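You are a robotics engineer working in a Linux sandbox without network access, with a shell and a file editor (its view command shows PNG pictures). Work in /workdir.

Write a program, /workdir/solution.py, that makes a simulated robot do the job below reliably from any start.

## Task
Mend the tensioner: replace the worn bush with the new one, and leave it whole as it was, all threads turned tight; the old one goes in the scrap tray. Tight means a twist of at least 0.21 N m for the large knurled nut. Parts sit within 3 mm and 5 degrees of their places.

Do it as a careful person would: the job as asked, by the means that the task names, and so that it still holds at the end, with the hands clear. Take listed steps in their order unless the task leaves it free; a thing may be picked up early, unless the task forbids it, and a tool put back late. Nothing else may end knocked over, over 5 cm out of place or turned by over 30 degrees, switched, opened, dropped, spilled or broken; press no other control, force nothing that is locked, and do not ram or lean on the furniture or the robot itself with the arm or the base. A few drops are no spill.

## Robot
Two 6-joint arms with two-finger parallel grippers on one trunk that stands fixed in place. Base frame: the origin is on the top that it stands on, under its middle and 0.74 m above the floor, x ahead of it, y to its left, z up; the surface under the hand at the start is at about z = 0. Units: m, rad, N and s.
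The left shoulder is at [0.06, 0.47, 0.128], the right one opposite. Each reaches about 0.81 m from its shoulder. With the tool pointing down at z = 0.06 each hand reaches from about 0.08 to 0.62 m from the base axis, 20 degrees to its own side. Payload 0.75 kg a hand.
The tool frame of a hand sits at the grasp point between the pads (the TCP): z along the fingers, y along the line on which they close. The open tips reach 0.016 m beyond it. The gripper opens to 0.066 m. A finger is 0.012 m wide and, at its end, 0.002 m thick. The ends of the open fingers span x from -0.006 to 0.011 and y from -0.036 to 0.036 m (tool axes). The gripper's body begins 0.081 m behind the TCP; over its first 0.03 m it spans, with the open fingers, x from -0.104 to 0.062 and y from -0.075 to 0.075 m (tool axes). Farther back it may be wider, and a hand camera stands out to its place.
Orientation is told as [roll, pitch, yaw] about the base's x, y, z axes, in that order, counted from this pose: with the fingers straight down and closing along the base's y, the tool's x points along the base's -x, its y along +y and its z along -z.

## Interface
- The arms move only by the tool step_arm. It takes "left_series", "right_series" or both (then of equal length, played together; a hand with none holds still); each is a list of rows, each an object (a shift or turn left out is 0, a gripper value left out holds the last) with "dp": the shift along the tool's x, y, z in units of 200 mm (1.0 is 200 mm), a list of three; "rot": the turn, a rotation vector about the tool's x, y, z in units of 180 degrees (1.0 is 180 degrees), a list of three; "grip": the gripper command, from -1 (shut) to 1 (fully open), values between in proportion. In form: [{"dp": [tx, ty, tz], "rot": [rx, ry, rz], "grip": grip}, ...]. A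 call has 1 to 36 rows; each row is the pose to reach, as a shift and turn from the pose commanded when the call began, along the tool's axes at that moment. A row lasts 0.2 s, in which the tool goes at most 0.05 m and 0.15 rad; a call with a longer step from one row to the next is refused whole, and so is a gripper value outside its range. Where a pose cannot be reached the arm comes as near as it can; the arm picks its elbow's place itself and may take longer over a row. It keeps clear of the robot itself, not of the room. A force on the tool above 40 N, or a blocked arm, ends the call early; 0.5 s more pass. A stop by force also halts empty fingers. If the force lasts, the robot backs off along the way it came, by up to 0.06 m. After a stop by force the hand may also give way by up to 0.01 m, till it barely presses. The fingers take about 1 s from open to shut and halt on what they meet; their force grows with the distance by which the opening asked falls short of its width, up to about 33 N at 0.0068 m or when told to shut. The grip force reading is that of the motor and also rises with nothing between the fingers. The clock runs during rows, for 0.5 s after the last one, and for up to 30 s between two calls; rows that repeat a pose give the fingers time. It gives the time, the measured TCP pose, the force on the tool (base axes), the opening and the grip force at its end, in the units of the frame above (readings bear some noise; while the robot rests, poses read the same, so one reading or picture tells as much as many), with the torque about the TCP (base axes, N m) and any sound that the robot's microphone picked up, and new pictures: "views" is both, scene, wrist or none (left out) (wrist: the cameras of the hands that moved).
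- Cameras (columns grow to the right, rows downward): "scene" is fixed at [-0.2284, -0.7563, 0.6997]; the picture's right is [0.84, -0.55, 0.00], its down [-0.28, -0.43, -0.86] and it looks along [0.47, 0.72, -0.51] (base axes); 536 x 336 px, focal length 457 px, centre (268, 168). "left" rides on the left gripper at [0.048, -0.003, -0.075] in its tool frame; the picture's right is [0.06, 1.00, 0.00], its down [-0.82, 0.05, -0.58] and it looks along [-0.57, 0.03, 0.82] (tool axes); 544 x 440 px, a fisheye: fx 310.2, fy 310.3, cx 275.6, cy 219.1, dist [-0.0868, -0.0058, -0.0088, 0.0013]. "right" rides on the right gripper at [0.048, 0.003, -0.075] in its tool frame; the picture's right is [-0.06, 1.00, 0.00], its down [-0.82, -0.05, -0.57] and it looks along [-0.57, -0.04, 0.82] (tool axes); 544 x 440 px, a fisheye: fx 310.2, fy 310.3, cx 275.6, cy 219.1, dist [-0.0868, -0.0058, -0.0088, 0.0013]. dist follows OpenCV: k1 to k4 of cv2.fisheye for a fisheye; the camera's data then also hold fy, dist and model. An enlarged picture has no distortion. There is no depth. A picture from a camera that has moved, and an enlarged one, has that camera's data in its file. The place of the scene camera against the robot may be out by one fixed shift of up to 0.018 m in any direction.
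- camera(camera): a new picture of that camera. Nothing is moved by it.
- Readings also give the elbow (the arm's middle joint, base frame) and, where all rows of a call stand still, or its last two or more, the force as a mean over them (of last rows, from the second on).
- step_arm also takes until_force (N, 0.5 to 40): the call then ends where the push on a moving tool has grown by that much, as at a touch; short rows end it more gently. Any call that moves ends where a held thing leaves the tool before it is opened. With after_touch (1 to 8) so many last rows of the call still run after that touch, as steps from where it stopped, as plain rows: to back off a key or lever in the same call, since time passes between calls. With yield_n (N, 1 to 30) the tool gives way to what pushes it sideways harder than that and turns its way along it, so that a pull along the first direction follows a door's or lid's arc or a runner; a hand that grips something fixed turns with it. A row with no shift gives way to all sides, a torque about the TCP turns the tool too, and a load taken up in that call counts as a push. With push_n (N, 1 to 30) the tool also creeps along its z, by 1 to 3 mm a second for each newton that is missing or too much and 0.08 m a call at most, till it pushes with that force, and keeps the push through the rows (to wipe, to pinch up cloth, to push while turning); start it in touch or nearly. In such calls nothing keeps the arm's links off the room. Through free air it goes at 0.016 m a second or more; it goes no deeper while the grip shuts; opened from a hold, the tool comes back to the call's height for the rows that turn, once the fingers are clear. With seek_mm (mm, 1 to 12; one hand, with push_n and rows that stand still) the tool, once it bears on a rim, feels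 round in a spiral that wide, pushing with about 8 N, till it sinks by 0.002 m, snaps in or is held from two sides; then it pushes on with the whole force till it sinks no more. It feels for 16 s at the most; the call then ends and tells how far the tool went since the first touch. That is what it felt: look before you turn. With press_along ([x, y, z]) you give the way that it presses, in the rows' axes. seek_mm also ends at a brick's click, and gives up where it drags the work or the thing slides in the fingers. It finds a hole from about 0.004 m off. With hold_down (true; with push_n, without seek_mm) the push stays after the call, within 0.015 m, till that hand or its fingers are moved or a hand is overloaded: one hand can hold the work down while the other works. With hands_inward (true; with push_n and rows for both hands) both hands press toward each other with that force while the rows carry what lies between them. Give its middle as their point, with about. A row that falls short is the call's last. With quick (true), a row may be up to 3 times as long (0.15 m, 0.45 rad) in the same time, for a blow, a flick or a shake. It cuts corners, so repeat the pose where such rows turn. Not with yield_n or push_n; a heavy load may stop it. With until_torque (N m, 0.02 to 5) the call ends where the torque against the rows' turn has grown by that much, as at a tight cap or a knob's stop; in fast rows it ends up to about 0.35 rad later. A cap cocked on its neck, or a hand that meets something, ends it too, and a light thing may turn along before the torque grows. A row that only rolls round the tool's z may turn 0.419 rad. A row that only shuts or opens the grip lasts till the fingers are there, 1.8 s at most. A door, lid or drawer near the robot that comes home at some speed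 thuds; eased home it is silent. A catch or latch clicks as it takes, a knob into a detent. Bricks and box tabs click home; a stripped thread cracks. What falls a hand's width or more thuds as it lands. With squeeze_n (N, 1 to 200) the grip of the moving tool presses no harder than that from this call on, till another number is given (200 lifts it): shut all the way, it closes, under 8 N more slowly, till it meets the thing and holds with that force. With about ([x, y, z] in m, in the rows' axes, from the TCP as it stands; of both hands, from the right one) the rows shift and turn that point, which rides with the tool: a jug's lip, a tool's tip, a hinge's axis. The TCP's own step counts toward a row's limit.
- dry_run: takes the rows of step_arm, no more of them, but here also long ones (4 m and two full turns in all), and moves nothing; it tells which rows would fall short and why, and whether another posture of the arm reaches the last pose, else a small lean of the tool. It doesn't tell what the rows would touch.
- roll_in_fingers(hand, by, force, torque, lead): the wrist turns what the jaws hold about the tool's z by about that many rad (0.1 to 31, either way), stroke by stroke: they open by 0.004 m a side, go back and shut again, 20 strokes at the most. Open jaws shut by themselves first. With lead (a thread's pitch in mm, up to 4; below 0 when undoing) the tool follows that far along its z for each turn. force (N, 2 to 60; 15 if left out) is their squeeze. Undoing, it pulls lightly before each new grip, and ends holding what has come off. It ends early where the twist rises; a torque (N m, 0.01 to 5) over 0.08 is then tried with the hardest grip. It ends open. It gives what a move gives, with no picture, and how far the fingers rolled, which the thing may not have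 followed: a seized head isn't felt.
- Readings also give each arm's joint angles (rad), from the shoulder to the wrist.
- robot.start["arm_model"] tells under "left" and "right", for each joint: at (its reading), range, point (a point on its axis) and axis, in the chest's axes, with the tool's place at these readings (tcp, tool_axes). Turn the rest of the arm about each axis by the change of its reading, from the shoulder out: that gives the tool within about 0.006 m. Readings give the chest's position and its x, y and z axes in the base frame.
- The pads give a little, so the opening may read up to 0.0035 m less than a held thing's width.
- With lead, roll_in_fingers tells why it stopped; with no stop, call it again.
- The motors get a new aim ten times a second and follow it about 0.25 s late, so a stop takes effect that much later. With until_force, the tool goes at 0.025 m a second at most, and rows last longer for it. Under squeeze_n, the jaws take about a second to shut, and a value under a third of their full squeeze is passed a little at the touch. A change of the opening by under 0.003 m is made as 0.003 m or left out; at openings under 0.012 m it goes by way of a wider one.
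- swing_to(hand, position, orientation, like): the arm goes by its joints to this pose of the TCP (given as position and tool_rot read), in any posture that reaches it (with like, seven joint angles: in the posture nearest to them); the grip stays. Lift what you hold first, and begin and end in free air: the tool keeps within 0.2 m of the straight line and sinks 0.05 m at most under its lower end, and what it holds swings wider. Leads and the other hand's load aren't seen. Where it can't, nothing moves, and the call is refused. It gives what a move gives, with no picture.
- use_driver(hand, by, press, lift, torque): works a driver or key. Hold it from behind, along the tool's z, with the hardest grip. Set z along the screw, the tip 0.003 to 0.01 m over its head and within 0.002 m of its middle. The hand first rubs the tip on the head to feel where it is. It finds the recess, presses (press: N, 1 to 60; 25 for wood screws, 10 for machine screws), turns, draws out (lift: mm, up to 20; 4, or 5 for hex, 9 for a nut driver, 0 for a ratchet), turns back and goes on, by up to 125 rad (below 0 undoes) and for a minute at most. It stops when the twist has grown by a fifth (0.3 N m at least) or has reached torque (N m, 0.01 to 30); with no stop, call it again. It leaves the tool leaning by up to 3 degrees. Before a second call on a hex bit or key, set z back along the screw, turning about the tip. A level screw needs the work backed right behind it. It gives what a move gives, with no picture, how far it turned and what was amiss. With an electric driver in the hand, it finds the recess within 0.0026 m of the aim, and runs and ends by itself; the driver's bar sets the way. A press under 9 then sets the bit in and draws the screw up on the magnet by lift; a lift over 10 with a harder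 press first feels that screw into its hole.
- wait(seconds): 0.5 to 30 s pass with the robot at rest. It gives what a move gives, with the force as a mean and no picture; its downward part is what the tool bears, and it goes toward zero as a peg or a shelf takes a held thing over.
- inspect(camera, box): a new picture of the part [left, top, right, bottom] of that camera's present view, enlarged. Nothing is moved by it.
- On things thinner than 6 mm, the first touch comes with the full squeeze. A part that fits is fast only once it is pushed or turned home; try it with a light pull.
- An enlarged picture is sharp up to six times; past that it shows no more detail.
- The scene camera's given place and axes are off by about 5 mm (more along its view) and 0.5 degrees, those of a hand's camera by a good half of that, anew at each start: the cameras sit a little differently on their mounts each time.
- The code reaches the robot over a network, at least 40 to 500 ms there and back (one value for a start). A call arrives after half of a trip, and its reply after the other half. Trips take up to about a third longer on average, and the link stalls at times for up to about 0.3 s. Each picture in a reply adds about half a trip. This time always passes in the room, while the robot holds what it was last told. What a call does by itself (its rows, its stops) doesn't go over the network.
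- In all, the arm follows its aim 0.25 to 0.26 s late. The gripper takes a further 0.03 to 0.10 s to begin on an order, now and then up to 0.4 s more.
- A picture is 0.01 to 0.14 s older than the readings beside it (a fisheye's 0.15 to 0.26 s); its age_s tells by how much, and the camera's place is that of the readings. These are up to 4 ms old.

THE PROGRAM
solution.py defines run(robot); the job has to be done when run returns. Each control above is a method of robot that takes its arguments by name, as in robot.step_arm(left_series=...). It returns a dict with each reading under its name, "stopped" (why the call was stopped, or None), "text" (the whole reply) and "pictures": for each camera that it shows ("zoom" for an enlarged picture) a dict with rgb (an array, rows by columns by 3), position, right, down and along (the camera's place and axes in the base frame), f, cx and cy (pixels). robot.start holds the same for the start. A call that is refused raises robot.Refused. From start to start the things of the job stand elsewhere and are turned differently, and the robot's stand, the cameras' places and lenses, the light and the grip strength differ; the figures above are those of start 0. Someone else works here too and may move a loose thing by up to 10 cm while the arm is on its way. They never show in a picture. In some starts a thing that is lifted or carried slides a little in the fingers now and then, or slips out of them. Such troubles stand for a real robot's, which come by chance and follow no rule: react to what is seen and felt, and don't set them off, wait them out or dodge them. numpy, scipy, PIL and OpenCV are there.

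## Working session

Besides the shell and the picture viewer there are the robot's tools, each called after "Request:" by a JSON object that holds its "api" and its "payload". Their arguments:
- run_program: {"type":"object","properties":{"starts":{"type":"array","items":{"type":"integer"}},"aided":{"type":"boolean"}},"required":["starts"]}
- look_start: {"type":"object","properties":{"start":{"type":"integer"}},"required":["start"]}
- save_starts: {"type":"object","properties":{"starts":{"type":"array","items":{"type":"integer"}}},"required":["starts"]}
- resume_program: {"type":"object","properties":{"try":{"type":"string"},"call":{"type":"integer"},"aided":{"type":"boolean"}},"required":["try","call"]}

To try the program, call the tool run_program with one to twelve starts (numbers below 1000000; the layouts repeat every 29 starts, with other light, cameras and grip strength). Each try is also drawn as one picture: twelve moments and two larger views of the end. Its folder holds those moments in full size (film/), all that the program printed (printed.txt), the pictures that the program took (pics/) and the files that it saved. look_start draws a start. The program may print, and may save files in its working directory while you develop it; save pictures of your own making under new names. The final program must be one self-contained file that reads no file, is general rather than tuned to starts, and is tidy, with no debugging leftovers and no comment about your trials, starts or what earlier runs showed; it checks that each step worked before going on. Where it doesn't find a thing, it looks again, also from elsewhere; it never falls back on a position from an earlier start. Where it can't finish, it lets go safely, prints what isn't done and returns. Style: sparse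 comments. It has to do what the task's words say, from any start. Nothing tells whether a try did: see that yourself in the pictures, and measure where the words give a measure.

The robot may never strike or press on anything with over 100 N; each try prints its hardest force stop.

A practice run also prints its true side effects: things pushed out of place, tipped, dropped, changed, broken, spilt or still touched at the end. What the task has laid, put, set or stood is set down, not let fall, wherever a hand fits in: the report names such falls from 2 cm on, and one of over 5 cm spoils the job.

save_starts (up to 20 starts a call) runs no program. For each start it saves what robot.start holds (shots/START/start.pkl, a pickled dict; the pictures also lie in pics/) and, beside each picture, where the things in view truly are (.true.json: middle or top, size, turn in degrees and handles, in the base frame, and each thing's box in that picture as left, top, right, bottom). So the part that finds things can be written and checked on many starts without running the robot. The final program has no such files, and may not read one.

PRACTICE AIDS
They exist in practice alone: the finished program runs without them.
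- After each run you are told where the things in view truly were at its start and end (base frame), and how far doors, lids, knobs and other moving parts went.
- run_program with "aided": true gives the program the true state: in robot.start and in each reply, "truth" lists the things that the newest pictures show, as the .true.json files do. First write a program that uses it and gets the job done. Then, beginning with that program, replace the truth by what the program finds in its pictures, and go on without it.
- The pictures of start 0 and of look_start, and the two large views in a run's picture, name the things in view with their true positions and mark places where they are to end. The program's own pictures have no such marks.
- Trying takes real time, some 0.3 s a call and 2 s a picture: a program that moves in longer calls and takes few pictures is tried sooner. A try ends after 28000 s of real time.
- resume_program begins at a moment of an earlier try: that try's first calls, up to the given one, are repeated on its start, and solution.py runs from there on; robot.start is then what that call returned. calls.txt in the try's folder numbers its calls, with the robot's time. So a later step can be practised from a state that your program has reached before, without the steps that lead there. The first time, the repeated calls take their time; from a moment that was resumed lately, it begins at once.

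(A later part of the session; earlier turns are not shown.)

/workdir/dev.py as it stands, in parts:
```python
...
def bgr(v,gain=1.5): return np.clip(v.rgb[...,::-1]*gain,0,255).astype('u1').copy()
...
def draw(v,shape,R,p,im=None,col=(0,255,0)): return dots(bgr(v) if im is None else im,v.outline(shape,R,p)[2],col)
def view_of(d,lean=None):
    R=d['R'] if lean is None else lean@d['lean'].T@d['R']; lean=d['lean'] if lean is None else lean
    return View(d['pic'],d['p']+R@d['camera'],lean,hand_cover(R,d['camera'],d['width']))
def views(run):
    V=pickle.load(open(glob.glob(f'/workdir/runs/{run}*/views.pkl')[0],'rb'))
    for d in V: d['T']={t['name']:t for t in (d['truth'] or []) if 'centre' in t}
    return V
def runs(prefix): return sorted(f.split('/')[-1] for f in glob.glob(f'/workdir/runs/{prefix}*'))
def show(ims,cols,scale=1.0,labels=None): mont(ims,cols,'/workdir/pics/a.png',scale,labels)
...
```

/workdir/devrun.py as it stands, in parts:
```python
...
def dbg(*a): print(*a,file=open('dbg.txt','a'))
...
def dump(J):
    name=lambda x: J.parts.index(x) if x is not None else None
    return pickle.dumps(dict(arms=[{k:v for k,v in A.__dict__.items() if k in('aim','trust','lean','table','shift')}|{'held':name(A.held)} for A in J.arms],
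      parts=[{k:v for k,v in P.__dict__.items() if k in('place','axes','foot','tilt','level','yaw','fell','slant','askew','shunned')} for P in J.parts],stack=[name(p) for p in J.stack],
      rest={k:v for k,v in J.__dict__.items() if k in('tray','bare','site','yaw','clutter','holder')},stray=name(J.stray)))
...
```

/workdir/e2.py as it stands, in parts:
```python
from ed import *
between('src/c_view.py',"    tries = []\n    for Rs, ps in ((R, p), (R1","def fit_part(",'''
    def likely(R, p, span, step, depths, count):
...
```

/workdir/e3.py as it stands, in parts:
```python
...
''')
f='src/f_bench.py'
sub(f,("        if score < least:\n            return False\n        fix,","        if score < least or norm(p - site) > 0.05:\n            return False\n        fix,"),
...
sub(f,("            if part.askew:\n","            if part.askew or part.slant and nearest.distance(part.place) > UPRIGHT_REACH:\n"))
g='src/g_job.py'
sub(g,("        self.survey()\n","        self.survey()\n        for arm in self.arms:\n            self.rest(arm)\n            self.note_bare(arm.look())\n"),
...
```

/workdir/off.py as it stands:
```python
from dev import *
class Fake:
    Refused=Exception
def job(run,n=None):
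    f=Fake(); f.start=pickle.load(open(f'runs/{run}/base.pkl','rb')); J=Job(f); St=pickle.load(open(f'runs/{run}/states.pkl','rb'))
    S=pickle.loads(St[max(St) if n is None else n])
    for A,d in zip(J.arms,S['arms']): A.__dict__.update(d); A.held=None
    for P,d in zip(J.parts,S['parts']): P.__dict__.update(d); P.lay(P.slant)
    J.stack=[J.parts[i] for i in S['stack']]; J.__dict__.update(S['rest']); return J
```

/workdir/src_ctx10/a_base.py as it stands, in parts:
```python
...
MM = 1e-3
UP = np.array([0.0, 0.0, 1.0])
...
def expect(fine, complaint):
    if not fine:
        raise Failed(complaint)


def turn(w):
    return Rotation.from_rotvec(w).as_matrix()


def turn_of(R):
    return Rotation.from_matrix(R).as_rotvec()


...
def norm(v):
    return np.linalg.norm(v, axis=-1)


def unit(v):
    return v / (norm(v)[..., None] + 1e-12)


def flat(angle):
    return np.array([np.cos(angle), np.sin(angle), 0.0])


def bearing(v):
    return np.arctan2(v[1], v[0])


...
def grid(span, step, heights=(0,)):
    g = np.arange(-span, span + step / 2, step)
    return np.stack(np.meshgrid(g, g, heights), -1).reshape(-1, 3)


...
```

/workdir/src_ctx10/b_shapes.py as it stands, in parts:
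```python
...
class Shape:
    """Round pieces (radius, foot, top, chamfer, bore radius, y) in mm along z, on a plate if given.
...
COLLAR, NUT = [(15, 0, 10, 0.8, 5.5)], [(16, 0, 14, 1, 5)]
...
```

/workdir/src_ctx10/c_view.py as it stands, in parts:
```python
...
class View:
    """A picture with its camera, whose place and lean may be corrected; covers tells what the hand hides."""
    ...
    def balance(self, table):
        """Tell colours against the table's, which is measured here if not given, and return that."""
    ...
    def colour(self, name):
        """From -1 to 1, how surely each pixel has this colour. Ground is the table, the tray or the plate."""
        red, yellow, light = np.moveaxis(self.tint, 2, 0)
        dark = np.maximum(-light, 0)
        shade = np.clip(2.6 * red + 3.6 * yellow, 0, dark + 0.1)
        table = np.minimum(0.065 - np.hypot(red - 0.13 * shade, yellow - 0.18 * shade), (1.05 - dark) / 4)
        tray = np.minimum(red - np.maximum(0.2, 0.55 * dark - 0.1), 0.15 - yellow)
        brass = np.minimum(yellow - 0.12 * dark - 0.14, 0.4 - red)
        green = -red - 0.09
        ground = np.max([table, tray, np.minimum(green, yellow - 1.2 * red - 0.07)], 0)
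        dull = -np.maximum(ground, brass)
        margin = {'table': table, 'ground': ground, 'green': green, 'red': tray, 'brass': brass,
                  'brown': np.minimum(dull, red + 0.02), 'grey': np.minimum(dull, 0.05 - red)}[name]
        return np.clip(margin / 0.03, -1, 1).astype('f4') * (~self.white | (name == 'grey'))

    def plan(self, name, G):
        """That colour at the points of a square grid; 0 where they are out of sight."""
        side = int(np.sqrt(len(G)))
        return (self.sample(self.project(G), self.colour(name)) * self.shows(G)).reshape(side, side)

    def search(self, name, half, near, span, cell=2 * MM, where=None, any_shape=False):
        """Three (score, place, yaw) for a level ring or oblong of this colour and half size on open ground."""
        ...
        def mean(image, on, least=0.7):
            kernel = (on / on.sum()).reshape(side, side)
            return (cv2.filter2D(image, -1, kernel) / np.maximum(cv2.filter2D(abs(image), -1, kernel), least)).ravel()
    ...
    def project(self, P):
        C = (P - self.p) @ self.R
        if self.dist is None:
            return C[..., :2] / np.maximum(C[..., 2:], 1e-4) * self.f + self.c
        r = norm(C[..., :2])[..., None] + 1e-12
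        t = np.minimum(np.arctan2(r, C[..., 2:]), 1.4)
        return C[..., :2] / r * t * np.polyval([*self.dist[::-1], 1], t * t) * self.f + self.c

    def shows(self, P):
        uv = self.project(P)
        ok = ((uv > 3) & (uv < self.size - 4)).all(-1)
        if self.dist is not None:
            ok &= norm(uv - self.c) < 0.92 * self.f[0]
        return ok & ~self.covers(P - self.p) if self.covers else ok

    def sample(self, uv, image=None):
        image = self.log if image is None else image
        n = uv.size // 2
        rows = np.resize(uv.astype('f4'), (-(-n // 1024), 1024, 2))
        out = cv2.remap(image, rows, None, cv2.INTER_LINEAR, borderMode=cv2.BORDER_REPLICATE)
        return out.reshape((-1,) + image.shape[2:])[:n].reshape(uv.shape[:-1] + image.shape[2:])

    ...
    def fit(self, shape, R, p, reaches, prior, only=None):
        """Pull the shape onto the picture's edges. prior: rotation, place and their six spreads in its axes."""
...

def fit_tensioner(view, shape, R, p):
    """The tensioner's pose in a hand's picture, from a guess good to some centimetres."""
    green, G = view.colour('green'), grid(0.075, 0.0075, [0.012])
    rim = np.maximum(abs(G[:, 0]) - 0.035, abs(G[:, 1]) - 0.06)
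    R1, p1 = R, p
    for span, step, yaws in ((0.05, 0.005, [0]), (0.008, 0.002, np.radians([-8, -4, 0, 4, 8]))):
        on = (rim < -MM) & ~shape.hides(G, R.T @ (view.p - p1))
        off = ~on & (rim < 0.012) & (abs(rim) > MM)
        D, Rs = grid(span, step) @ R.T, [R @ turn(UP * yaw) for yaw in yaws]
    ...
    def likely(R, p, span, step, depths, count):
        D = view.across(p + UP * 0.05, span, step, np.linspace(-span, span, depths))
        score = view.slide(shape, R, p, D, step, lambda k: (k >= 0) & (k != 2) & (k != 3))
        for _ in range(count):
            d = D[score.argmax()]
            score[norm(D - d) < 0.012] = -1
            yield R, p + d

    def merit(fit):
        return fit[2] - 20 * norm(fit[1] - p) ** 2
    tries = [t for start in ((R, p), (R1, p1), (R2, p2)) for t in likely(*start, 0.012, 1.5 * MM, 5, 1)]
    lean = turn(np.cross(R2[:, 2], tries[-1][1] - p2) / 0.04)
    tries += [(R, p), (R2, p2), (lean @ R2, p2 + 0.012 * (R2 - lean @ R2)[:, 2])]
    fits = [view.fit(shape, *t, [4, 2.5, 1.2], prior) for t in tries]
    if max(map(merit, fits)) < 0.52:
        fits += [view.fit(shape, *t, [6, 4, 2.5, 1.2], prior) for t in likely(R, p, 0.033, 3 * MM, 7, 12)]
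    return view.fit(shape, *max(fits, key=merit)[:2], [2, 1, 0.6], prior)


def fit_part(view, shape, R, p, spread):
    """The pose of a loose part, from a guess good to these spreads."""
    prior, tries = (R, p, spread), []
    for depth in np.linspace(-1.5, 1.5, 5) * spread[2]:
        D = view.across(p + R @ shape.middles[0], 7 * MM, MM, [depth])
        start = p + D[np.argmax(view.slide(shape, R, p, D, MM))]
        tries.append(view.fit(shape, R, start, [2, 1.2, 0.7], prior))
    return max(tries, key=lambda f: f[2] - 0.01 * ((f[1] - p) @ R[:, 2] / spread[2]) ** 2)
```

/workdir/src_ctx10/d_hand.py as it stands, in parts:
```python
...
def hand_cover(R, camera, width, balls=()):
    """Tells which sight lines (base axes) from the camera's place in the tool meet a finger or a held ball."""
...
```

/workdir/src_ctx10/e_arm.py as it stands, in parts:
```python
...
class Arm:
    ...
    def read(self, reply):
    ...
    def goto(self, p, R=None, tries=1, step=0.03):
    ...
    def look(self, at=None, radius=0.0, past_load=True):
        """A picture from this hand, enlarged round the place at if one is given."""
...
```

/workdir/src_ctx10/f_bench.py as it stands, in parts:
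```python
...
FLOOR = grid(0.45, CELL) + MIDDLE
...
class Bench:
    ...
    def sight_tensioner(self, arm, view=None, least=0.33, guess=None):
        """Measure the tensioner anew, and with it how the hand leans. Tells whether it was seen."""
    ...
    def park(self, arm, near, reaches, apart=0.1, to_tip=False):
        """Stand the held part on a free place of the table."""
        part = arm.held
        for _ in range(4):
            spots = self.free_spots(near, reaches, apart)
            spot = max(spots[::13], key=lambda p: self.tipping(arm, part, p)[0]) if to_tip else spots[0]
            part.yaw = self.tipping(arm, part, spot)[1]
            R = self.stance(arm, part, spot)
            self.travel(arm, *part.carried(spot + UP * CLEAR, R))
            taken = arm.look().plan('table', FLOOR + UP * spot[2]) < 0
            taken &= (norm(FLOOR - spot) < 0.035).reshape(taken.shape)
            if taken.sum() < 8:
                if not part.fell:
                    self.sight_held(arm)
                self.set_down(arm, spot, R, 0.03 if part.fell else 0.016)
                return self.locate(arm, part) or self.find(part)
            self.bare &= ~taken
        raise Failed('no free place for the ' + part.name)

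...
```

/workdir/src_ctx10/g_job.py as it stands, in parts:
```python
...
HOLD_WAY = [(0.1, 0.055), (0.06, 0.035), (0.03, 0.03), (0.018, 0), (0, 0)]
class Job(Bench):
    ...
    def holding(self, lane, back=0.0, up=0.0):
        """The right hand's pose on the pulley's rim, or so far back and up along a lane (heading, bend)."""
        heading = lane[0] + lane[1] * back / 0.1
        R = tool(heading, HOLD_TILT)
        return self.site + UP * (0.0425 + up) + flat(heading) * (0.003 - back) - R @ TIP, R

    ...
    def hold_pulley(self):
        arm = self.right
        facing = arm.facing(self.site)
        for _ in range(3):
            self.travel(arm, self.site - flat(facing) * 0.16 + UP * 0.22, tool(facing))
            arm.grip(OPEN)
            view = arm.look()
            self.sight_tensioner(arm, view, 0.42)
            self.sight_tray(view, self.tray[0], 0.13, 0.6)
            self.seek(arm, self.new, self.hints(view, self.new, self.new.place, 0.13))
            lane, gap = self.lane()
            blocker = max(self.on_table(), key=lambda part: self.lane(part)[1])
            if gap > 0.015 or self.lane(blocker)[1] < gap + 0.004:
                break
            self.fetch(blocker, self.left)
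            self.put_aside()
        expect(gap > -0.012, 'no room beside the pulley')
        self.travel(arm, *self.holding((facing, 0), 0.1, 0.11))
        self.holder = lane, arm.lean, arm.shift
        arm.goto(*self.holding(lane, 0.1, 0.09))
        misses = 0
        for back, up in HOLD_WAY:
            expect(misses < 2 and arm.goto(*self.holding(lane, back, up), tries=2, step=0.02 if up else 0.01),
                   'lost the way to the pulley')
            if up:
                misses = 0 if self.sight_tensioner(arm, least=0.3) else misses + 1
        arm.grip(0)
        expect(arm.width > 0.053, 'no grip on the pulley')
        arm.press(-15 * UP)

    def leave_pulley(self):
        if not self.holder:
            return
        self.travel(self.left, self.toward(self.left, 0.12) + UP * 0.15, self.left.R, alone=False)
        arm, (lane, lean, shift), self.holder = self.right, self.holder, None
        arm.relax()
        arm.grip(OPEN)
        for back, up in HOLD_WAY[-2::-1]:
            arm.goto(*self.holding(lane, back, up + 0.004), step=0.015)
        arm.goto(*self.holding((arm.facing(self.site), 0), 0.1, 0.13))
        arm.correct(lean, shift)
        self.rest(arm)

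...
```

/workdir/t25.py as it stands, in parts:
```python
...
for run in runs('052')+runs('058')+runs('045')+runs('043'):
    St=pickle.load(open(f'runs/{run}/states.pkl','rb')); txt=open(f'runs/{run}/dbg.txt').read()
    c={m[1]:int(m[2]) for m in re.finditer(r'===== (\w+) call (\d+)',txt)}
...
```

View /workdir/pics/a.png

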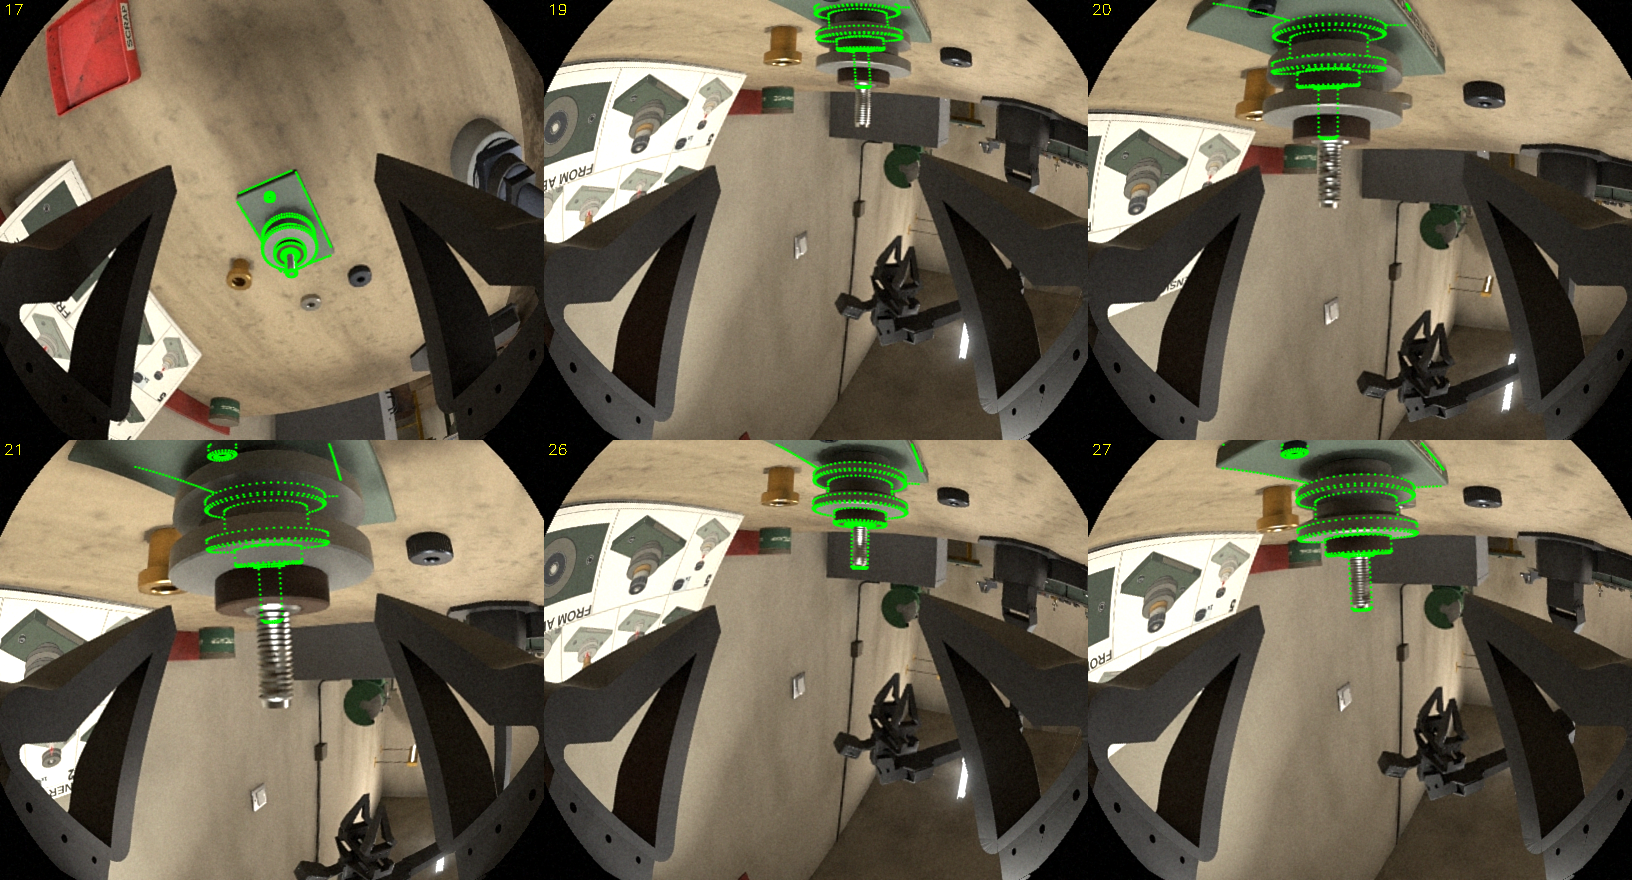

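```bash
cd /workdir && cat > t26.py <<'E'
from off import *
import re
f=lambda t:np.array(t.split(),float)
rows=[]
for run in sum([runs(r) for r in ('043','045','052','058','059','060')],[]):
    txt=open(f'runs/{run}/dbg.txt').read()
    if '===== take_out_bush' not in txt: continue
    seg=txt[txt.index('===== take_out_bush'):]
    m=re.search(r' lane .*?\n(.*?)( beside|## FAILED[^\n]*)',seg,re.S)
    if not m: continue
    far=re.findall(r'T v(\d+) \d (\S+) d \[(.*?)\] \[(.*?)\]',seg[:m.start()])
    T=re.findall(r'T v(\d+) \d (\S+) d \[(.*?)\] \[(.*?)\]',m[1])
    if len(T)<3 or not far: continue
    rows.append((run,[int(t[0]) for t in T],[float(t[1]) for t in T],[f(t[2]) for t in T],f(far[-1][3])[2],m[2]))
pickle.dump(rows,open('hold.pkl','wb'))
S=np.array([r[2] for r in rows]); D=np.array([r[3] for r in rows])
print(len(rows),'scores pct',np.percentile(S,[0,2,5,10,50],axis=0))
print('first d',D[:,0].mean(0),D[:,0].std(0),np.percentile(norm(D[:,0]),[50,90,100]))
print('corr with far yaw',np.corrcoef([r[4] for r in rows],D[:,0,0])[0,1],np.std([r[4] for r in rows]))
for r in rows:
    if min(r[2])<0.4 or norm(r[3][1])>6 or norm(r[3][2])>6: print(r[0],r[1],r[2],[round(float(norm(d))) for d in r[3]],r[4],r[5][:30])
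E
python3 t26.py
```

```text
Traceback (most recent call last):
  File "/workdir/t26.py", line 16, in <module>
    S=np.array([r[2] for r in rows]); D=np.array([r[3] for r in rows])
ValueError: setting an array element with a sequence. The requested array has an inhomogeneous shape after 1 dimensions. The detected shape was (67,) + inhomogeneous part.
```

```bash
cd /workdir && sed -i 's/    if len(T)<3 or not far: continue/    if len(T)<3 or not far: continue\n    T=T[-3:]/' t26.py && python3 t26.py
```

```text
67 scores pct [[0.31 0.35 0.31]
 [0.38 0.39 0.34]
 [0.39 0.39 0.38]
 [0.41 0.4  0.39]
 [0.45 0.45 0.43]]
first d [-1.99  3.17  0.86] [14.62  8.14  6.95] [14.98 28.13 44.47]
corr with far yaw 0.11501643031889344 4.783236302029355
043_start2033 [18, 19, 20] [0.39, 0.44, 0.43] [14, 14, 1] -10.41  beside
043_start2041 [17, 18, 19] [0.43, 0.41, 0.37] [14, 2, 1] -3.56  beside
043_start2042 [17, 18, 19] [0.41, 0.41, 0.39] [29, 12, 0] -6.9  beside
043_start2053 [17, 18, 19] [0.39, 0.4, 0.41] [12, 2, 1] 9.29  beside
043_start2054 [28, 29, 30] [0.31, 0.4, 0.38] [16, 9, 5] 2.23  beside
043_start2058 [29, 30, 31] [0.49, 0.47, 0.46] [32, 6, 5] -3.25  beside
045_start2037 [19, 20, 21] [0.41, 0.45, 0.39] [11, 2, 0] 9.54  beside
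045_start2052 [20, 21, 22] [0.41, 0.39, 0.39] [32, 4, 5] -2.45  beside
052_start3011 [19, 20, 21] [0.42, 0.39, 0.39] [16, 3, 2] 1.9  beside
058_start5015 [18, 19, 20] [0.44, 0.47, 0.39] [15, 5, 6] 1.39  beside
058_start5049 [20, 21, 22] [0.43, 0.46, 0.43] [9, 9, 1] -10.36  beside
058_start5070 [19, 20, 21] [0.4, 0.45, 0.46] [15, 12, 1] 2.26  beside
058_start5090 [25, 26, 27] [0.43, 0.39, 0.44] [15, 5, 2] 3.53  beside
059_start3019 [23, 24, 25] [0.39, 0.44, 0.4] [11, 9, 1] -10.06  beside
059_start3020 [38, 39, 40] [0.5, 0.41, 0.33] [13, 5, 10] 1.91  beside
060_start3023 [20, 21, 22] [0.4, 0.4, 0.38] [13, 2, 1] 7.6  beside
060_start3025 [19, 20, 21] [0.44, 0.43, 0.39] [14, 3, 3] 5.26  beside
060_start3028 [19, 20, 21] [0.37, 0.35, 0.31] [44, 26, 26] -7.92 ## FAILED 147 no grip on the p
```

```bash
cd /workdir && cat > t27.py <<'E'
from off import *
import re
V=views('060_start3028'); d=V[19]; v=view_of(d)
sh,R,p,s,vp,vR=d['fits'][0]; v.p,v.R=vp,vR
J=job('060_start3028',126); v.balance(J.right.table)
S=Shape(*NUT); S.__dict__.update(sh)
R0=turn(UP*(J.yaw+np.radians(-7.9))); p0=J.site
t=time.time(); print(fit_tensioner(v,S,R0,p0)[1:],time.time()-t)
prior=(R0,p0,[0.03,0.03,0.015,0.06,0.06,0.06])
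rng=np.random.default_rng(0); F=[]
for i in range(300):
    F.append(v.fit(S,R0,p0+rng.normal(0,1,3)*[.02,.02,.015],[6,4,2.5,1.2],prior))
F.sort(key=lambda f:-f[2])
for f in F[:8]: print('%.2f'%f[2],(f[1]+f[0][:,2]*.06-p0-UP*.06)*1e3,deg if 0 else np.degrees(turn_of(f[0]@R0.T)))
show([draw(v,S,R0,p0),draw(v,S,*F[0][:2])],2)
E
python3 t27.py
```

```text
(array([ 0.23,  0.  , -0.03]), np.float64(0.3711105697180519)) 0.626701831817627
0.42 [-26.42   7.91  -1.3 ] [1.86 4.16 1.61]
0.40 [-26.27   8.35  -1.4 ] [2.05 4.11 7.76]
0.33 [-26.65  40.1    9.72] [-6.59  5.34 -0.69]
0.33 [-4.91 57.44 -2.19] [-0.05  0.91  1.95]
0.33 [-30.52   0.84  -1.54] [-0.54  2.04  3.09]
0.33 [-31.01 -23.34   3.73] [-1.54  4.86 -2.04]
0.32 [-15.11  47.48 -18.53] [-3.88  0.34 -0.45]
0.32 [-23.63  17.45 -10.81] [ 1.17  2.1  10.72]
```

View /workdir/pics/a.png

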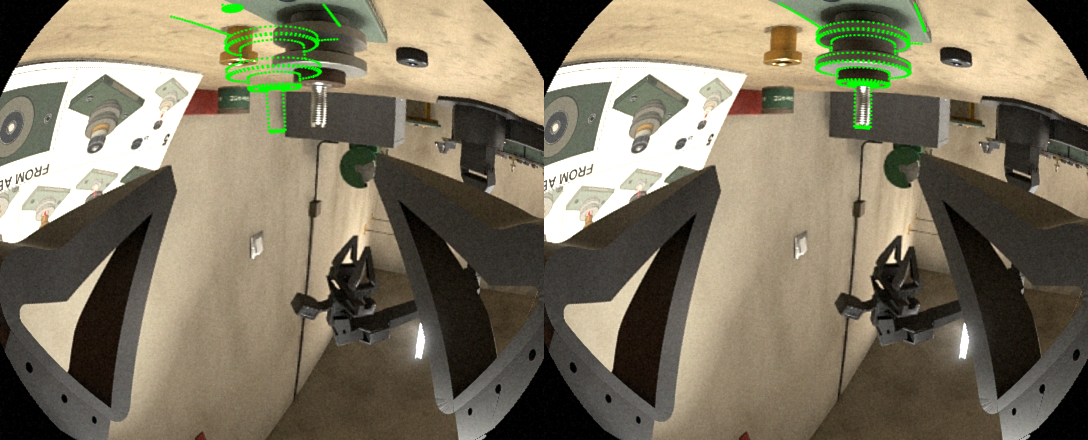

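```bash
cd /workdir && nproc && cat > t28.py <<'E'
from off import *
import re
rows=pickle.load(open('hold.pkl','rb')); out=[]
for run,ids,sc,ds,yaw,end in rows:
    V=views(run); St=pickle.load(open(f'runs/{run}/states.pkl','rb')); table=pickle.loads(St[max(St)])['arms'][1]['table']
    if run=='060_start3028': ids,ds=[26,27,28],[np.zeros(3)]*3
    if norm(ds[1])>6.5 or norm(ds[2])>6.5: continue
    for k,i in enumerate(ids):
        d=V[i]; out.append(dict(run=run,k=k,table=table,**{a:d[a] for a in ('pic','lean','R','p','camera','width','fits')}))
pickle.dump(out,open('holdviews.pkl','wb')); print(len(out))
E
python3 t28.py
cat > t29.py <<'E'
from off import *
from multiprocessing import Pool
cv2.setNumThreads(1)
H=pickle.load(open('holdviews.pkl','rb'))
def load(d):
    v=view_of(d); sh,R,p,s,v.p,v.R=d['fits'][0]; v.balance(d['table']); S=Shape(*NUT); S.__dict__.update(sh); return v,S,R,p,s
def one(a):
    i,seed=a; d=H[i]; v,S,R,p,s=load(d); rng=np.random.default_rng(seed*1000+i)
    h=flat(bearing(p-v.p)); c=np.cross(UP,h); k=[1,0.3,0.3][d['k']]
    e=np.clip(rng.normal(0,1,3),-2.2,2.2)*[.017,.009,.007]*k; R0=turn(rng.normal(0,0.05*k,3))@R
    p0=p+R[:,2]*.06-R0[:,2]*.06+c*e[0]+h*e[1]+UP*e[2]
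    t=time.time(); R1,p1,s1=fit_tensioner(v,S,R0,p0)
    return d['k'],norm(p1+R1[:,2]*.06-p-R[:,2]*.06),s1,s,time.time()-t,*e,i
if __name__=='__main__':
    if len(sys.argv)>1: exec(open(sys.argv[1]).read())
    A=[(i,s) for i,d in enumerate(H) for s in range(5 if d['k']==0 else 1)]
    r=np.array(Pool().map(one,A)); bad=r[:,1]>0.008
    for k in range(3):
        m=r[:,0]==k; print(k,m.sum(),'bad',(m&bad).sum(),'accepted',(m&bad&(r[:,2]>0.3)).sum(),'t %.2f'%r[m,4].mean(),'good score pct',np.percentile(r[m&~bad,2],[0,5,50]))
    print(r[bad][:25]*[1,1e3,1,1,1,1e3,1e3,1e3,1])
E
OMP_NUM_THREADS=1 python3 t29.py
```

```text
2
180
0 300 bad 8 accepted 8 t 0.70 good score pct [0.32 0.41 0.45]
1 60 bad 0 accepted 0 t 0.72 good score pct [0.39 0.4  0.45]
2 60 bad 0 accepted 0 t 0.74 good score pct [0.37 0.39 0.43]
[[  0.    21.53   0.31   0.43   0.72  -6.9   -1.12  11.19  12.  ]
 [  0.    16.39   0.38   0.46   0.65 -34.76   4.4    9.71  30.  ]
 [  0.    30.76   0.43   0.47   0.71  -4.41   1.4    1.68  48.  ]
 [  0.    33.68   0.31   0.42   0.78  -3.43   1.1   -3.8   69.  ]
 [  0.    20.24   0.43   0.48   0.69 -10.73   8.36   0.24 120.  ]
 [  0.    22.27   0.31   0.45   0.68  37.4   -7.54 -11.1  147.  ]
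 [  0.    33.91   0.41   0.47   0.67  18.5   -1.36  -8.38 153.  ]
 [  0.    41.87   0.33   0.42   0.67 -24.85  19.8   -7.57 171.  ]]
```

```bash
cd /workdir && cat > vA.py <<'E'
import inspect
_s=open('src/c_view.py').read(); _s=_s[_s.index('def fit_tensioner'):_s.index('def fit_part')]
_s=_s.replace("""        fits += [view.fit(shape, *t, [6, 4, 2.5, 1.2], prior) for t in likely(R, p, 0.033, 3 * MM, 7, 12)]
""","""        for roll in (0, -0.06, 0.06):
            S = turn(unit(np.cross(UP, np.cross(p - view.p, UP))) * roll) @ R
            fits += [view.fit(shape, *t, [4, 2.5, 1.2] if roll else [6, 4, 2.5, 1.2], prior)
                     for t in likely(S, p + 0.05 * (R - S)[:, 2], 0.036, 3 * MM, 7, 12)]
""")
exec(_s)
E
cat > vB.py <<'E'
_s=open('src/c_view.py').read(); _s=_s[_s.index('def fit_tensioner'):_s.index('def fit_part')]
_s=_s.replace("""        fits += [view.fit(shape, *t, [6, 4, 2.5, 1.2], prior) for t in likely(R, p, 0.033, 3 * MM, 7, 12)]
""","""        fits += [view.fit(shape, *t, [6, 4, 2.5, 1.2], prior) for t in likely(R, p, 0.033, 3 * MM, 7, 12)]
        fits += [view.fit(shape, *t, [4, 2.5, 1.2], prior) for t in likely(R, p, 0.04, 2 * MM, 9, 16)]
""")
exec(_s)
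E
OMP_NUM_THREADS=1 timeout 570 python3 t29.py vA.py
```

```text
0 300 bad 2 accepted 2 t 1.42 good score pct [0.32 0.41 0.45]
1 60 bad 0 accepted 0 t 1.46 good score pct [0.39 0.4  0.45]
2 60 bad 1 accepted 1 t 1.51 good score pct [0.38 0.39 0.43]
[[ 0.   26.86  0.4   0.43  1.42 -6.9  -1.12 11.19 12.  ]
 [ 2.   15.47  0.35  0.37  1.31  3.55 -2.64 -3.3  14.  ]
 [ 0.   10.61  0.4   0.41  1.36 31.22  6.29  7.35 39.  ]]
```

```bash
cd /workdir && OMP_NUM_THREADS=1 timeout 570 python3 t29.py vB.py
```

```text
0 300 bad 8 accepted 8 t 1.48 good score pct [0.38 0.41 0.45]
1 60 bad 0 accepted 0 t 1.53 good score pct [0.39 0.4  0.45]
2 60 bad 0 accepted 0 t 1.60 good score pct [0.37 0.39 0.43]
[[  0.    15.55   0.34   0.43   1.49  -6.9   -1.12  11.19  12.  ]
 [  0.    16.39   0.38   0.46   1.48 -34.76   4.4    9.71  30.  ]
 [  0.    30.76   0.43   0.47   1.64  -4.41   1.4    1.68  48.  ]
 [  0.    33.68   0.31   0.42   1.41  -3.43   1.1   -3.8   69.  ]
 [  0.    20.24   0.43   0.48   1.48 -10.73   8.36   0.24 120.  ]
 [  0.    25.34   0.34   0.4    1.39 -25.44  14.52  14.84 150.  ]
 [  0.    33.91   0.41   0.47   1.57  18.5   -1.36  -8.38 153.  ]
 [  0.    44.12   0.43   0.42   1.41 -24.85  19.8   -7.57 171.  ]]
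```

```bash
cd /workdir && python3 - <<'E'
def sub(p,old,new):
    s=open(p).read(); assert s.count(old)==1,old; open(p,'w').write(s.replace(old,new))
sub('src/c_view.py',"""        fits += [view.fit(shape, *t, [6, 4, 2.5, 1.2], prior) for t in likely(R, p, 0.033, 3 * MM, 7, 12)]
""","""        for roll in (0, -0.06, 0.06):
            S = turn(flat(bearing(p - view.p)) * roll) @ R
            tries = likely(S, p + 0.05 * (R - S)[:, 2], 0.036, 3 * MM, 7, 12)
            fits += [view.fit(shape, *t, [4, 2.5, 1.2] if roll else [6, 4, 2.5, 1.2], prior) for t in tries]
""")
sub('src/g_job.py',"""        misses = 0
        for back, up in HOLD_WAY:
            expect(misses < 2 and arm.goto(*self.holding(lane, back, up), tries=2, step=0.02 if up else 0.01),
                   'lost the way to the pulley')
            if up:
                misses = 0 if self.sight_tensioner(arm, least=0.3) else misses + 1
""","""        doubts = 0
        for back, up in HOLD_WAY:
            expect(doubts < 2 and arm.goto(*self.holding(lane, back, up), tries=2, step=0.02 if up else 0.01),
                   'lost the way to the pulley')
            if up:
                before = arm.p
                settled = self.sight_tensioner(arm, least=0.3) and norm(arm.p - before) < 0.02
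                doubts = 0 if settled else doubts + 1
""")
sub('src/g_job.py',"""            arm.goto(*self.holding(lane, back, up + 0.004), step=0.015)
""","""            p, R = self.holding(lane, back, up + 0.004)
            if norm(p - self.site) > norm(arm.p - self.site):
                arm.goto(p, R, step=0.015)
""")
E
python3 - <<'E'
import os; os.chdir('/workdir')
from off import *
V=views('060_start3032'); J=job('060_start3032',83); ims=[]
for i in (8,9,10,11,12,13):
    v=view_of(V[i]); v.balance(J.left.table); im=bgr(v,1.0); c=v.colour('table')
    o=im.copy(); o[c<0]=(0.5*o[c<0]+[127,0,127]).astype('u1'); ims+=[im,o]; print(i,V[i]['side'],V[i]['p'])
show(ims[:8],4,0.8)
E
```

```text
8 left [0.16 0.16 0.12]
9 left [0.18 0.14 0.12]
10 left [0.23 0.21 0.12]
11 left [0.24 0.18 0.12]
12 left [0.27 0.14 0.12]
13 left [0.32 0.2  0.12]
```

View /workdir/pics/a.png

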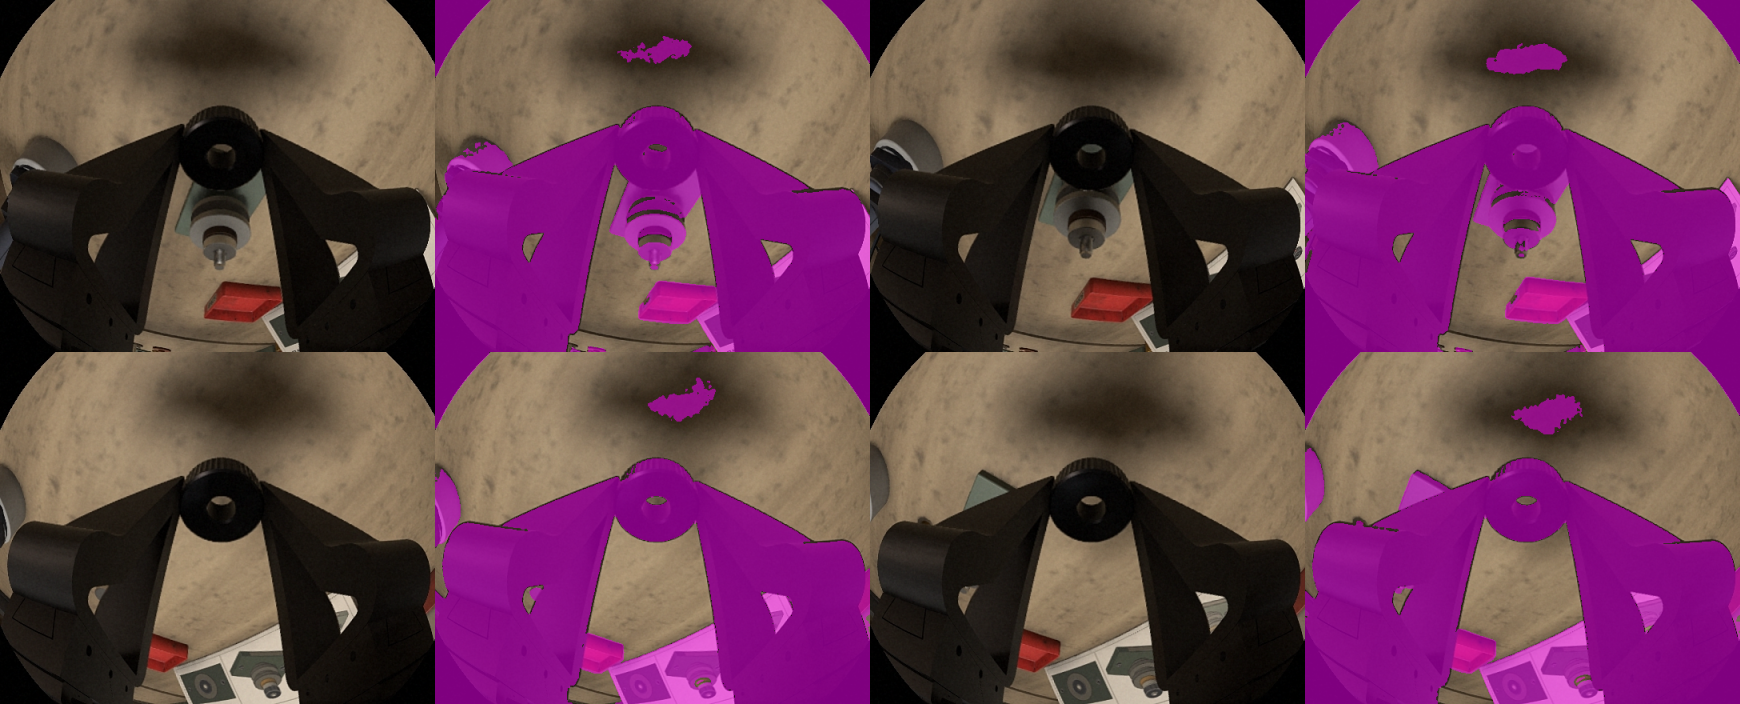

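```bash
cd /workdir && cat > t30.py <<'E'
from off import *
import re
def sharp(v):
    g=cv2.GaussianBlur(v.log,(0,0),1.0)
    return cv2.morphologyEx(g,cv2.MORPH_GRADIENT,np.ones((5,5))).max(2)
out=[];obj=[]
for run in sum([runs(r) for r in ('052','058','060')],[]):
    V=views(run); St=pickle.load(open(f'runs/{run}/states.pkl','rb')); S=pickle.loads(St[max(St)]); site=S['rest']['site']
    for i,d in enumerate(V):
        if d['pic'].get('dist') is None or d['side']!='left' or not d['held'] or d.get('fits') or not .1<d['p'][2]<.15: continue
        v=View(d['pic'],d['p']+d['R']@d['camera'],d['lean'],hand_cover(d['R'],d['camera'],d['width'],[np.array([0,0,.012,.03])]))
        v.balance(S['arms'][0]['table']); spot=np.r_[d['p'][:2],site[2]]; G=FLOOR+UP*site[2]
        m=norm(FLOOR-spot)<.035; nt=(v.plan('table',G)<0).ravel(); sh=v.sample(v.project(G),sharp(v)); ok=m&v.shows(G)
        dark=-v.sample(v.project(G[ok]),v.tint[...,2].copy())
        out.append((run,i,ok.sum(),(nt&m).sum(),[(nt&m&(sh>t)).sum() for t in (.15,.2,.25,.3)],dark.max() if ok.any() else 0))
print(len(out),np.percentile([o[5] for o in out],[10,50,75,90,100]))
for o in out:
    if o[3]>2: print(o[0],o[1],o[2],o[3],[int(x) for x in o[4]],'%.2f'%o[5])
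E
python3 t30.py
```

```text
130 [0.39 0.56 0.75 1.02 1.31]
052_start3008 14 66 7 [0, 0, 0, 0] 1.12
060_start3032 8 61 20 [0, 0, 0, 0] 1.13
060_start3032 9 56 38 [2, 0, 0, 0] 1.21
060_start3032 10 60 19 [0, 0, 0, 0] 1.18
060_start3032 11 56 24 [1, 0, 0, 0] 1.19
060_start3032 12 58 15 [3, 1, 0, 0] 1.31
060_start3032 21 67 23 [0, 0, 0, 0] 1.15
060_start3032 22 58 38 [4, 1, 0, 0] 1.21
060_start3032 23 68 18 [0, 0, 0, 0] 1.15
060_start3032 24 56 5 [0, 0, 0, 0] 1.12
```

```bash
cd /workdir && python3 - <<'E'
def sub(p,old,new):
    s=open(p).read(); assert s.count(old)==1,old; open(p,'w').write(s.replace(old,new))
sub('src/c_view.py','''        """From -1 to 1, how surely each pixel has this colour. Ground is the table, the tray or the plate."""
''','''        """From -1 to 1, how surely each pixel has this colour.

        Ground is the table, the tray or the plate. Empty is the table, also under a deep but soft shadow.
        """
''')
sub('src/c_view.py',"""        table = np.minimum(0.065 - np.hypot(red - 0.13 * shade, yellow - 0.18 * shade), (1.05 - dark) / 4)
""","""        wood = 0.065 - np.hypot(red - 0.13 * shade, yellow - 0.18 * shade)
        table = np.minimum(wood, (1.05 - dark) / 4)
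        soft = cv2.morphologyEx(dark, cv2.MORPH_GRADIENT, np.ones((5, 5))) < 0.2
""")
sub('src/c_view.py',"""        margin = {'table': table, 'ground': ground, 'green': green, 'red': tray, 'brass': brass,
                  'brown': np.minimum(dull, red + 0.02), 'grey': np.minimum(dull, 0.05 - red)}[name]
""","""        margin = {'table': table, 'empty': np.where(soft, wood, table), 'ground': ground, 'green': green, 'red': tray,
                  'brass': brass, 'brown': np.minimum(dull, red + 0.02), 'grey': np.minimum(dull, 0.05 - red)}[name]
""")
sub('src/f_bench.py',"""arm.look().plan('table', FLOOR + UP * spot[2]) < 0""","""arm.look().plan('empty', FLOOR + UP * spot[2]) < 0""")
E
cat > t31.py <<'E'
from off import *
out=[];obj=[]
for run in sum([runs(r) for r in ('052','058','060')],[]):
    V=views(run); St=pickle.load(open(f'runs/{run}/states.pkl','rb')); S=pickle.loads(St[max(St)]); site=S['rest']['site']
    for i,d in enumerate(V):
        if d['pic'].get('dist') is None or d['side']!='left' or not .1<d['p'][2]<.16: continue
        v=View(d['pic'],d['p']+d['R']@d['camera'],d['lean'],hand_cover(d['R'],d['camera'],d['width'],[np.array([0,0,.012,.03])]))
        v.balance(S['arms'][0]['table']); G=FLOOR+UP*site[2]
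        a,b=(v.plan('table',G)<0).ravel(),(v.plan('empty',G)<0).ravel()
        if d['held'] and not d.get('fits'):
            m=norm(FLOOR-np.r_[d['p'][:2],0])<.035; out.append((run,i,(a&m).sum(),(b&m).sum()))
        s=pickle.loads(St[max(k for k in St if k<=d['n'])])
        for k,P in enumerate(s['parts']):
            if P['place'] is not None and P['place'][1]>-0.02 and d['held']!=['nut','collar','worn bush','new bush'][k] and v.shows(P['place']+grid(.02,.02)).all() and norm(P['place']-v.p)<.26:
                m=norm(FLOOR-P['place']*[1,1,0])<.035; obj.append((k,(a&m).sum(),(b&m).sum()))
print([(o[0],o[1],int(o[2]),int(o[3])) for o in out if max(o[2:])>2])
obj=np.array(obj)
for k in range(4):
    o=obj[(obj[:,0]==k)&(obj[:,1]>=8)]
    if len(o): print(k,len(o),np.percentile(o[:,1],[0,10,50]),np.percentile(o[:,2],[0,10,50]))
E
python3 t31.py
```

```text
[('052_start3008', 14, 7, 0), ('060_start3032', 8, 20, 0), ('060_start3032', 9, 38, 0), ('060_start3032', 10, 19, 0), ('060_start3032', 11, 24, 0), ('060_start3032', 12, 15, 0), ('060_start3032', 21, 23, 0), ('060_start3032', 22, 38, 0), ('060_start3032', 23, 18, 0), ('060_start3032', 24, 5, 0), ('060_start3032', 38, 3, 0)]
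0 38 [35. 40. 43.] [35. 40. 43.]
1 12 [27.  28.  33.5] [27.  28.  33.5]
3 41 [33. 43. 51.] [33. 42. 51.]
```

```bash
cd /workdir && grep -n -B22 -A12 "has turned" runs/060_start3029/dbg.txt | cut -c1-150; echo ------; grep -n -B24 -A6 "## found" runs/060_start3030/dbg.txt | cut -c1-150
```

```text
221-  sight v54 new bush True [ 34.   249.86  -1.59] [-0.46  0.33 -0.17]  0.54
222- close new bush True l #292 t415 p[ 34.1 247.7  41.7] w30.8 F[ 1.7  0.7 -0.2] T[-0.11  0.12  0.03]
223-   P v55 0.64 d [0.17 0.25 0.37] [ 0.05 -0.57  0.  ]
224-  held [ 2.76  0.25 43.08] [-0.17 -0.07  0.  ] []
225-   P v56 0.63 d [-0.2   0.03  0.03] [ 0.06  0.12 -0.  ]
226-  held [ 2.96  0.28 43.04] [-0.24  0.04  0.  ] []
227-   T v57 0 0.54 d [ 1.13 -4.43 -1.03] [ 3.73  1.8  -0.64]
228-   T v58 0 0.53 d [-1.28  1.06  0.29] [-0.69 -0.77  0.25]
229-   P v59 0.37 d [-1.18  0.04 -0.5 ] [-0.01  3.16  0.  ]
230-   P v59 0.70 d [-0.7  -0.14  0.37] [-0.19  2.01  0.01]
231-   P v59 0.67 d [ 2.7  -0.07  0.51] [-0.06 -4.52 -0.  ]
232-  held [ 7.38  0.14 42.24] [-0.05  9.05 -0.01] []
233-   T v60 0 0.55 d [-1.96  2.    3.46] [-1.02 -2.06  0.06]
234-    s-3 f-0 [-0.14  0.21 -2.75] foot60.7 [ 0.8 -0.1  3.3] 0.03
235-    s-3 f-0 [ 0.06 -0.13 -5.87] foot57.6 [-0.9 -0.2  3.4] 0.02
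236-    s-3 f-0 [ 0.48  0.04 -7.41] foot56.1 [ 0.9  1.4 10.7] 0.02
237-    s-3 f-0 [ 0.62 -0.12 -7.62] foot55.9 [ 0.7  2.5 13.2] 0.04
238-    s-3 f-2 [ 0.66 -0.25 -7.62] foot55.9 [-1.3  4.8  9.7] 0.03
239-    s-3 f-4 [ 0.61 -0.26 -7.65] foot55.8 [-0.9  2.  15. ] 0.07
240-    s4 f0 [0.03 0.22 3.05] foot58.9 [-0.5 -1.  -6.7] -0.02
241-    s4 f0 [0.15 0.12 6.7 ] foot62.5 [ 1.   0.6 -6.3] -0.04
242-    s1 f0 [ 0.16 -0.03  7.89] foot63.7 [ 0.3 -2.3 -7.5] -0.05
243:## FAILED 315 the new bush has turned in the fingers
244-   T v61 0 0.44 d [-0.25 -1.3  -3.13] [ 0.   -1.25  0.47]
245-   T v62 0 0.42 d [0.95 1.81 0.12] [-0.66  0.06 -0.07]
246-    s-3 f-0 [-0.11 -0.57 -2.66]  [ 0.2 -0.4  3. ] -0.02
247-    s-3 f-0 [-0.15  0.44 -4.87]  [-0.1 -1.   3.4] 0.01
248-    s-3 f-0 [-0.22  0.44 -7.95]  [ 0.2 -2.2  3.9] 0.01
249-    s-3 f-0 [ -0.15   0.68 -10.13]  [-0.1 -2.9  3.4] 0.0
250-    s-3 f-0 [ -0.08  -0.11 -12.67]  [ 0.4 -0.9  4.1] 0.02
251-    s-3 f-0 [ -0.19   0.77 -15.64]  [-0.8 -1.7  3.5] 0.04
252-    s-3 f-0 [ -0.07  -0.1  -18.81]  [ 0.2 -1.7  3.6] 0.01
253-    s-3 f-0 [ -0.05   0.42 -21.41]  [ 0.3 -0.7  4.1] -0.01
254-    s-3 f-0 [  0.24   0.38 -24.1 ]  [-0.3 -1.2  2.9] 0.02
255-    s-3 f-0 [  0.15   0.31 -26.33]  [ 0.  -1.4  4. ] 0.04
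------
141-    s-4 f-0 [ 0.19  0.99 -9.64] foot7.4 [ 0.2 -0.2  2.1] -0.01
142-    s-4 f-0 [  0.17   1.5  -14.6 ] foot2.4 [-0.6 -1.6  2. ] 0.02
143-    s-4 f-0 [ -0.03   2.25 -17.24] foot-0.2 [ 1.2 -2.5  8.5] -0.01
144-    s-4 f-0 [  0.02   1.75 -17.42] foot-0.4 [0.2 0.6 8.4] 0.03
145-    s-4 f-2 [  0.29   0.84 -17.43] foot-0.4 [-1.2  0.8 12.3] 0.0
146- goto True [-0.62  0.86 -4.32] l #212 t312 p[215.4 -30.5  79.6] w48.0 F[ 0.3 -1.6 -5.1] T[-0.16 -0.09 -0.01]
147- set [ 0.22 -0.03 -0.  ] l #212 t312 p[215.4 -30.5  79.6] w48.0 F[ 0.3 -1.6 -5.1] T[-0.16 -0.09 -0.01]
148-   P v29 0.60 d [ 0.8  -0.06  0.08] [ 0.11 -0.22  0.  ]
149-  sight v29 worn bush True [215.7  -29.93  -2.5 ] [ 0.18 -0.78  0.08]  0.60
150-===== scrap_bush call 213 t 311.6
151- goto True [ 0.11 -1.3  -1.65] l #215 t314 p[215.5 -31.8 128.4] w48.0 F[ 0.6 -1.8 -4.9] T[-0.14 -0.13  0.01]
152-   P v30 0.55 d [-4.13 -1.74  1.1 ] [-0.12  0.2  -0.04]
153-  sight v30 worn bush True [215.88 -30.71  -2.06] [-2.88  3.44  1.1 ]  0.55
154- goto True [ 1.66 -1.71 -1.54] r #219 t323 p[215.3 -27.1  89. ] w54.0 F[0.9 0.9 3.4] T[-0.23  0.01  0.04]
155-   P v31 0.53 d [0.13 0.21 0.48] [-0.46 -0.49  0.04]
156-  sight v31 worn bush True [213.   -27.27  -0.95] [ 0.24 -0.06  0.48]  0.53
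157-  sight v32 worn bush False [213.24 -27.34  -0.47]   0.05
158-  hints v33 [('0.86', array([171., -16.]))]
159-  sight v34 worn bush False [170.84 -15.74  -0.47]   0.25
160- goto True [-1.46  2.03 -2.77] r #227 t330 p[212.1 -23.7 122.2] w66.0 F[ 0.   1.7 -4.3] T[ 0.17 -0.14  0.02]
161-  tray True [ 229.   -185.     -7.46]
162-  hints v35 [('0.93', array([165., -14.])), ('0.41', array([143.,  -4.]))]
163-   P v36 0.53 d [0.28 0.42 0.36] [ 0.08  0.41 -7.38]
164-  sight v36 worn bush True [164.84 -13.74  -2.06] [ 8.11 -1.43  0.36] slant 78 yaw -20 0.53
165:## found worn bush [172.95 -15.17  -1.7 ] 78.0 
166-## no pick worn bush
167-   P v37 0.61 d [-1.7   1.15  1.02] [-0.    0.22 -0.38]
168-  sight v37 worn bush True [165.49 -12.41  -2.06] [ 6.26 -1.09  1.02] slant 78 yaw -21 0.61
169-   P v38 0.63 d [-0.21  0.95 -0.18] [-0.    0.25  0.05]
170-  sight v38 worn bush True [164.32 -10.7   -1.04] [ 7.58 -1.84 -0.18] slant 78 yaw -21 0.63
171-   P v39 0.61 d [-0.16  0.29  0.22] [-0.    0.23 -0.1 ]
```

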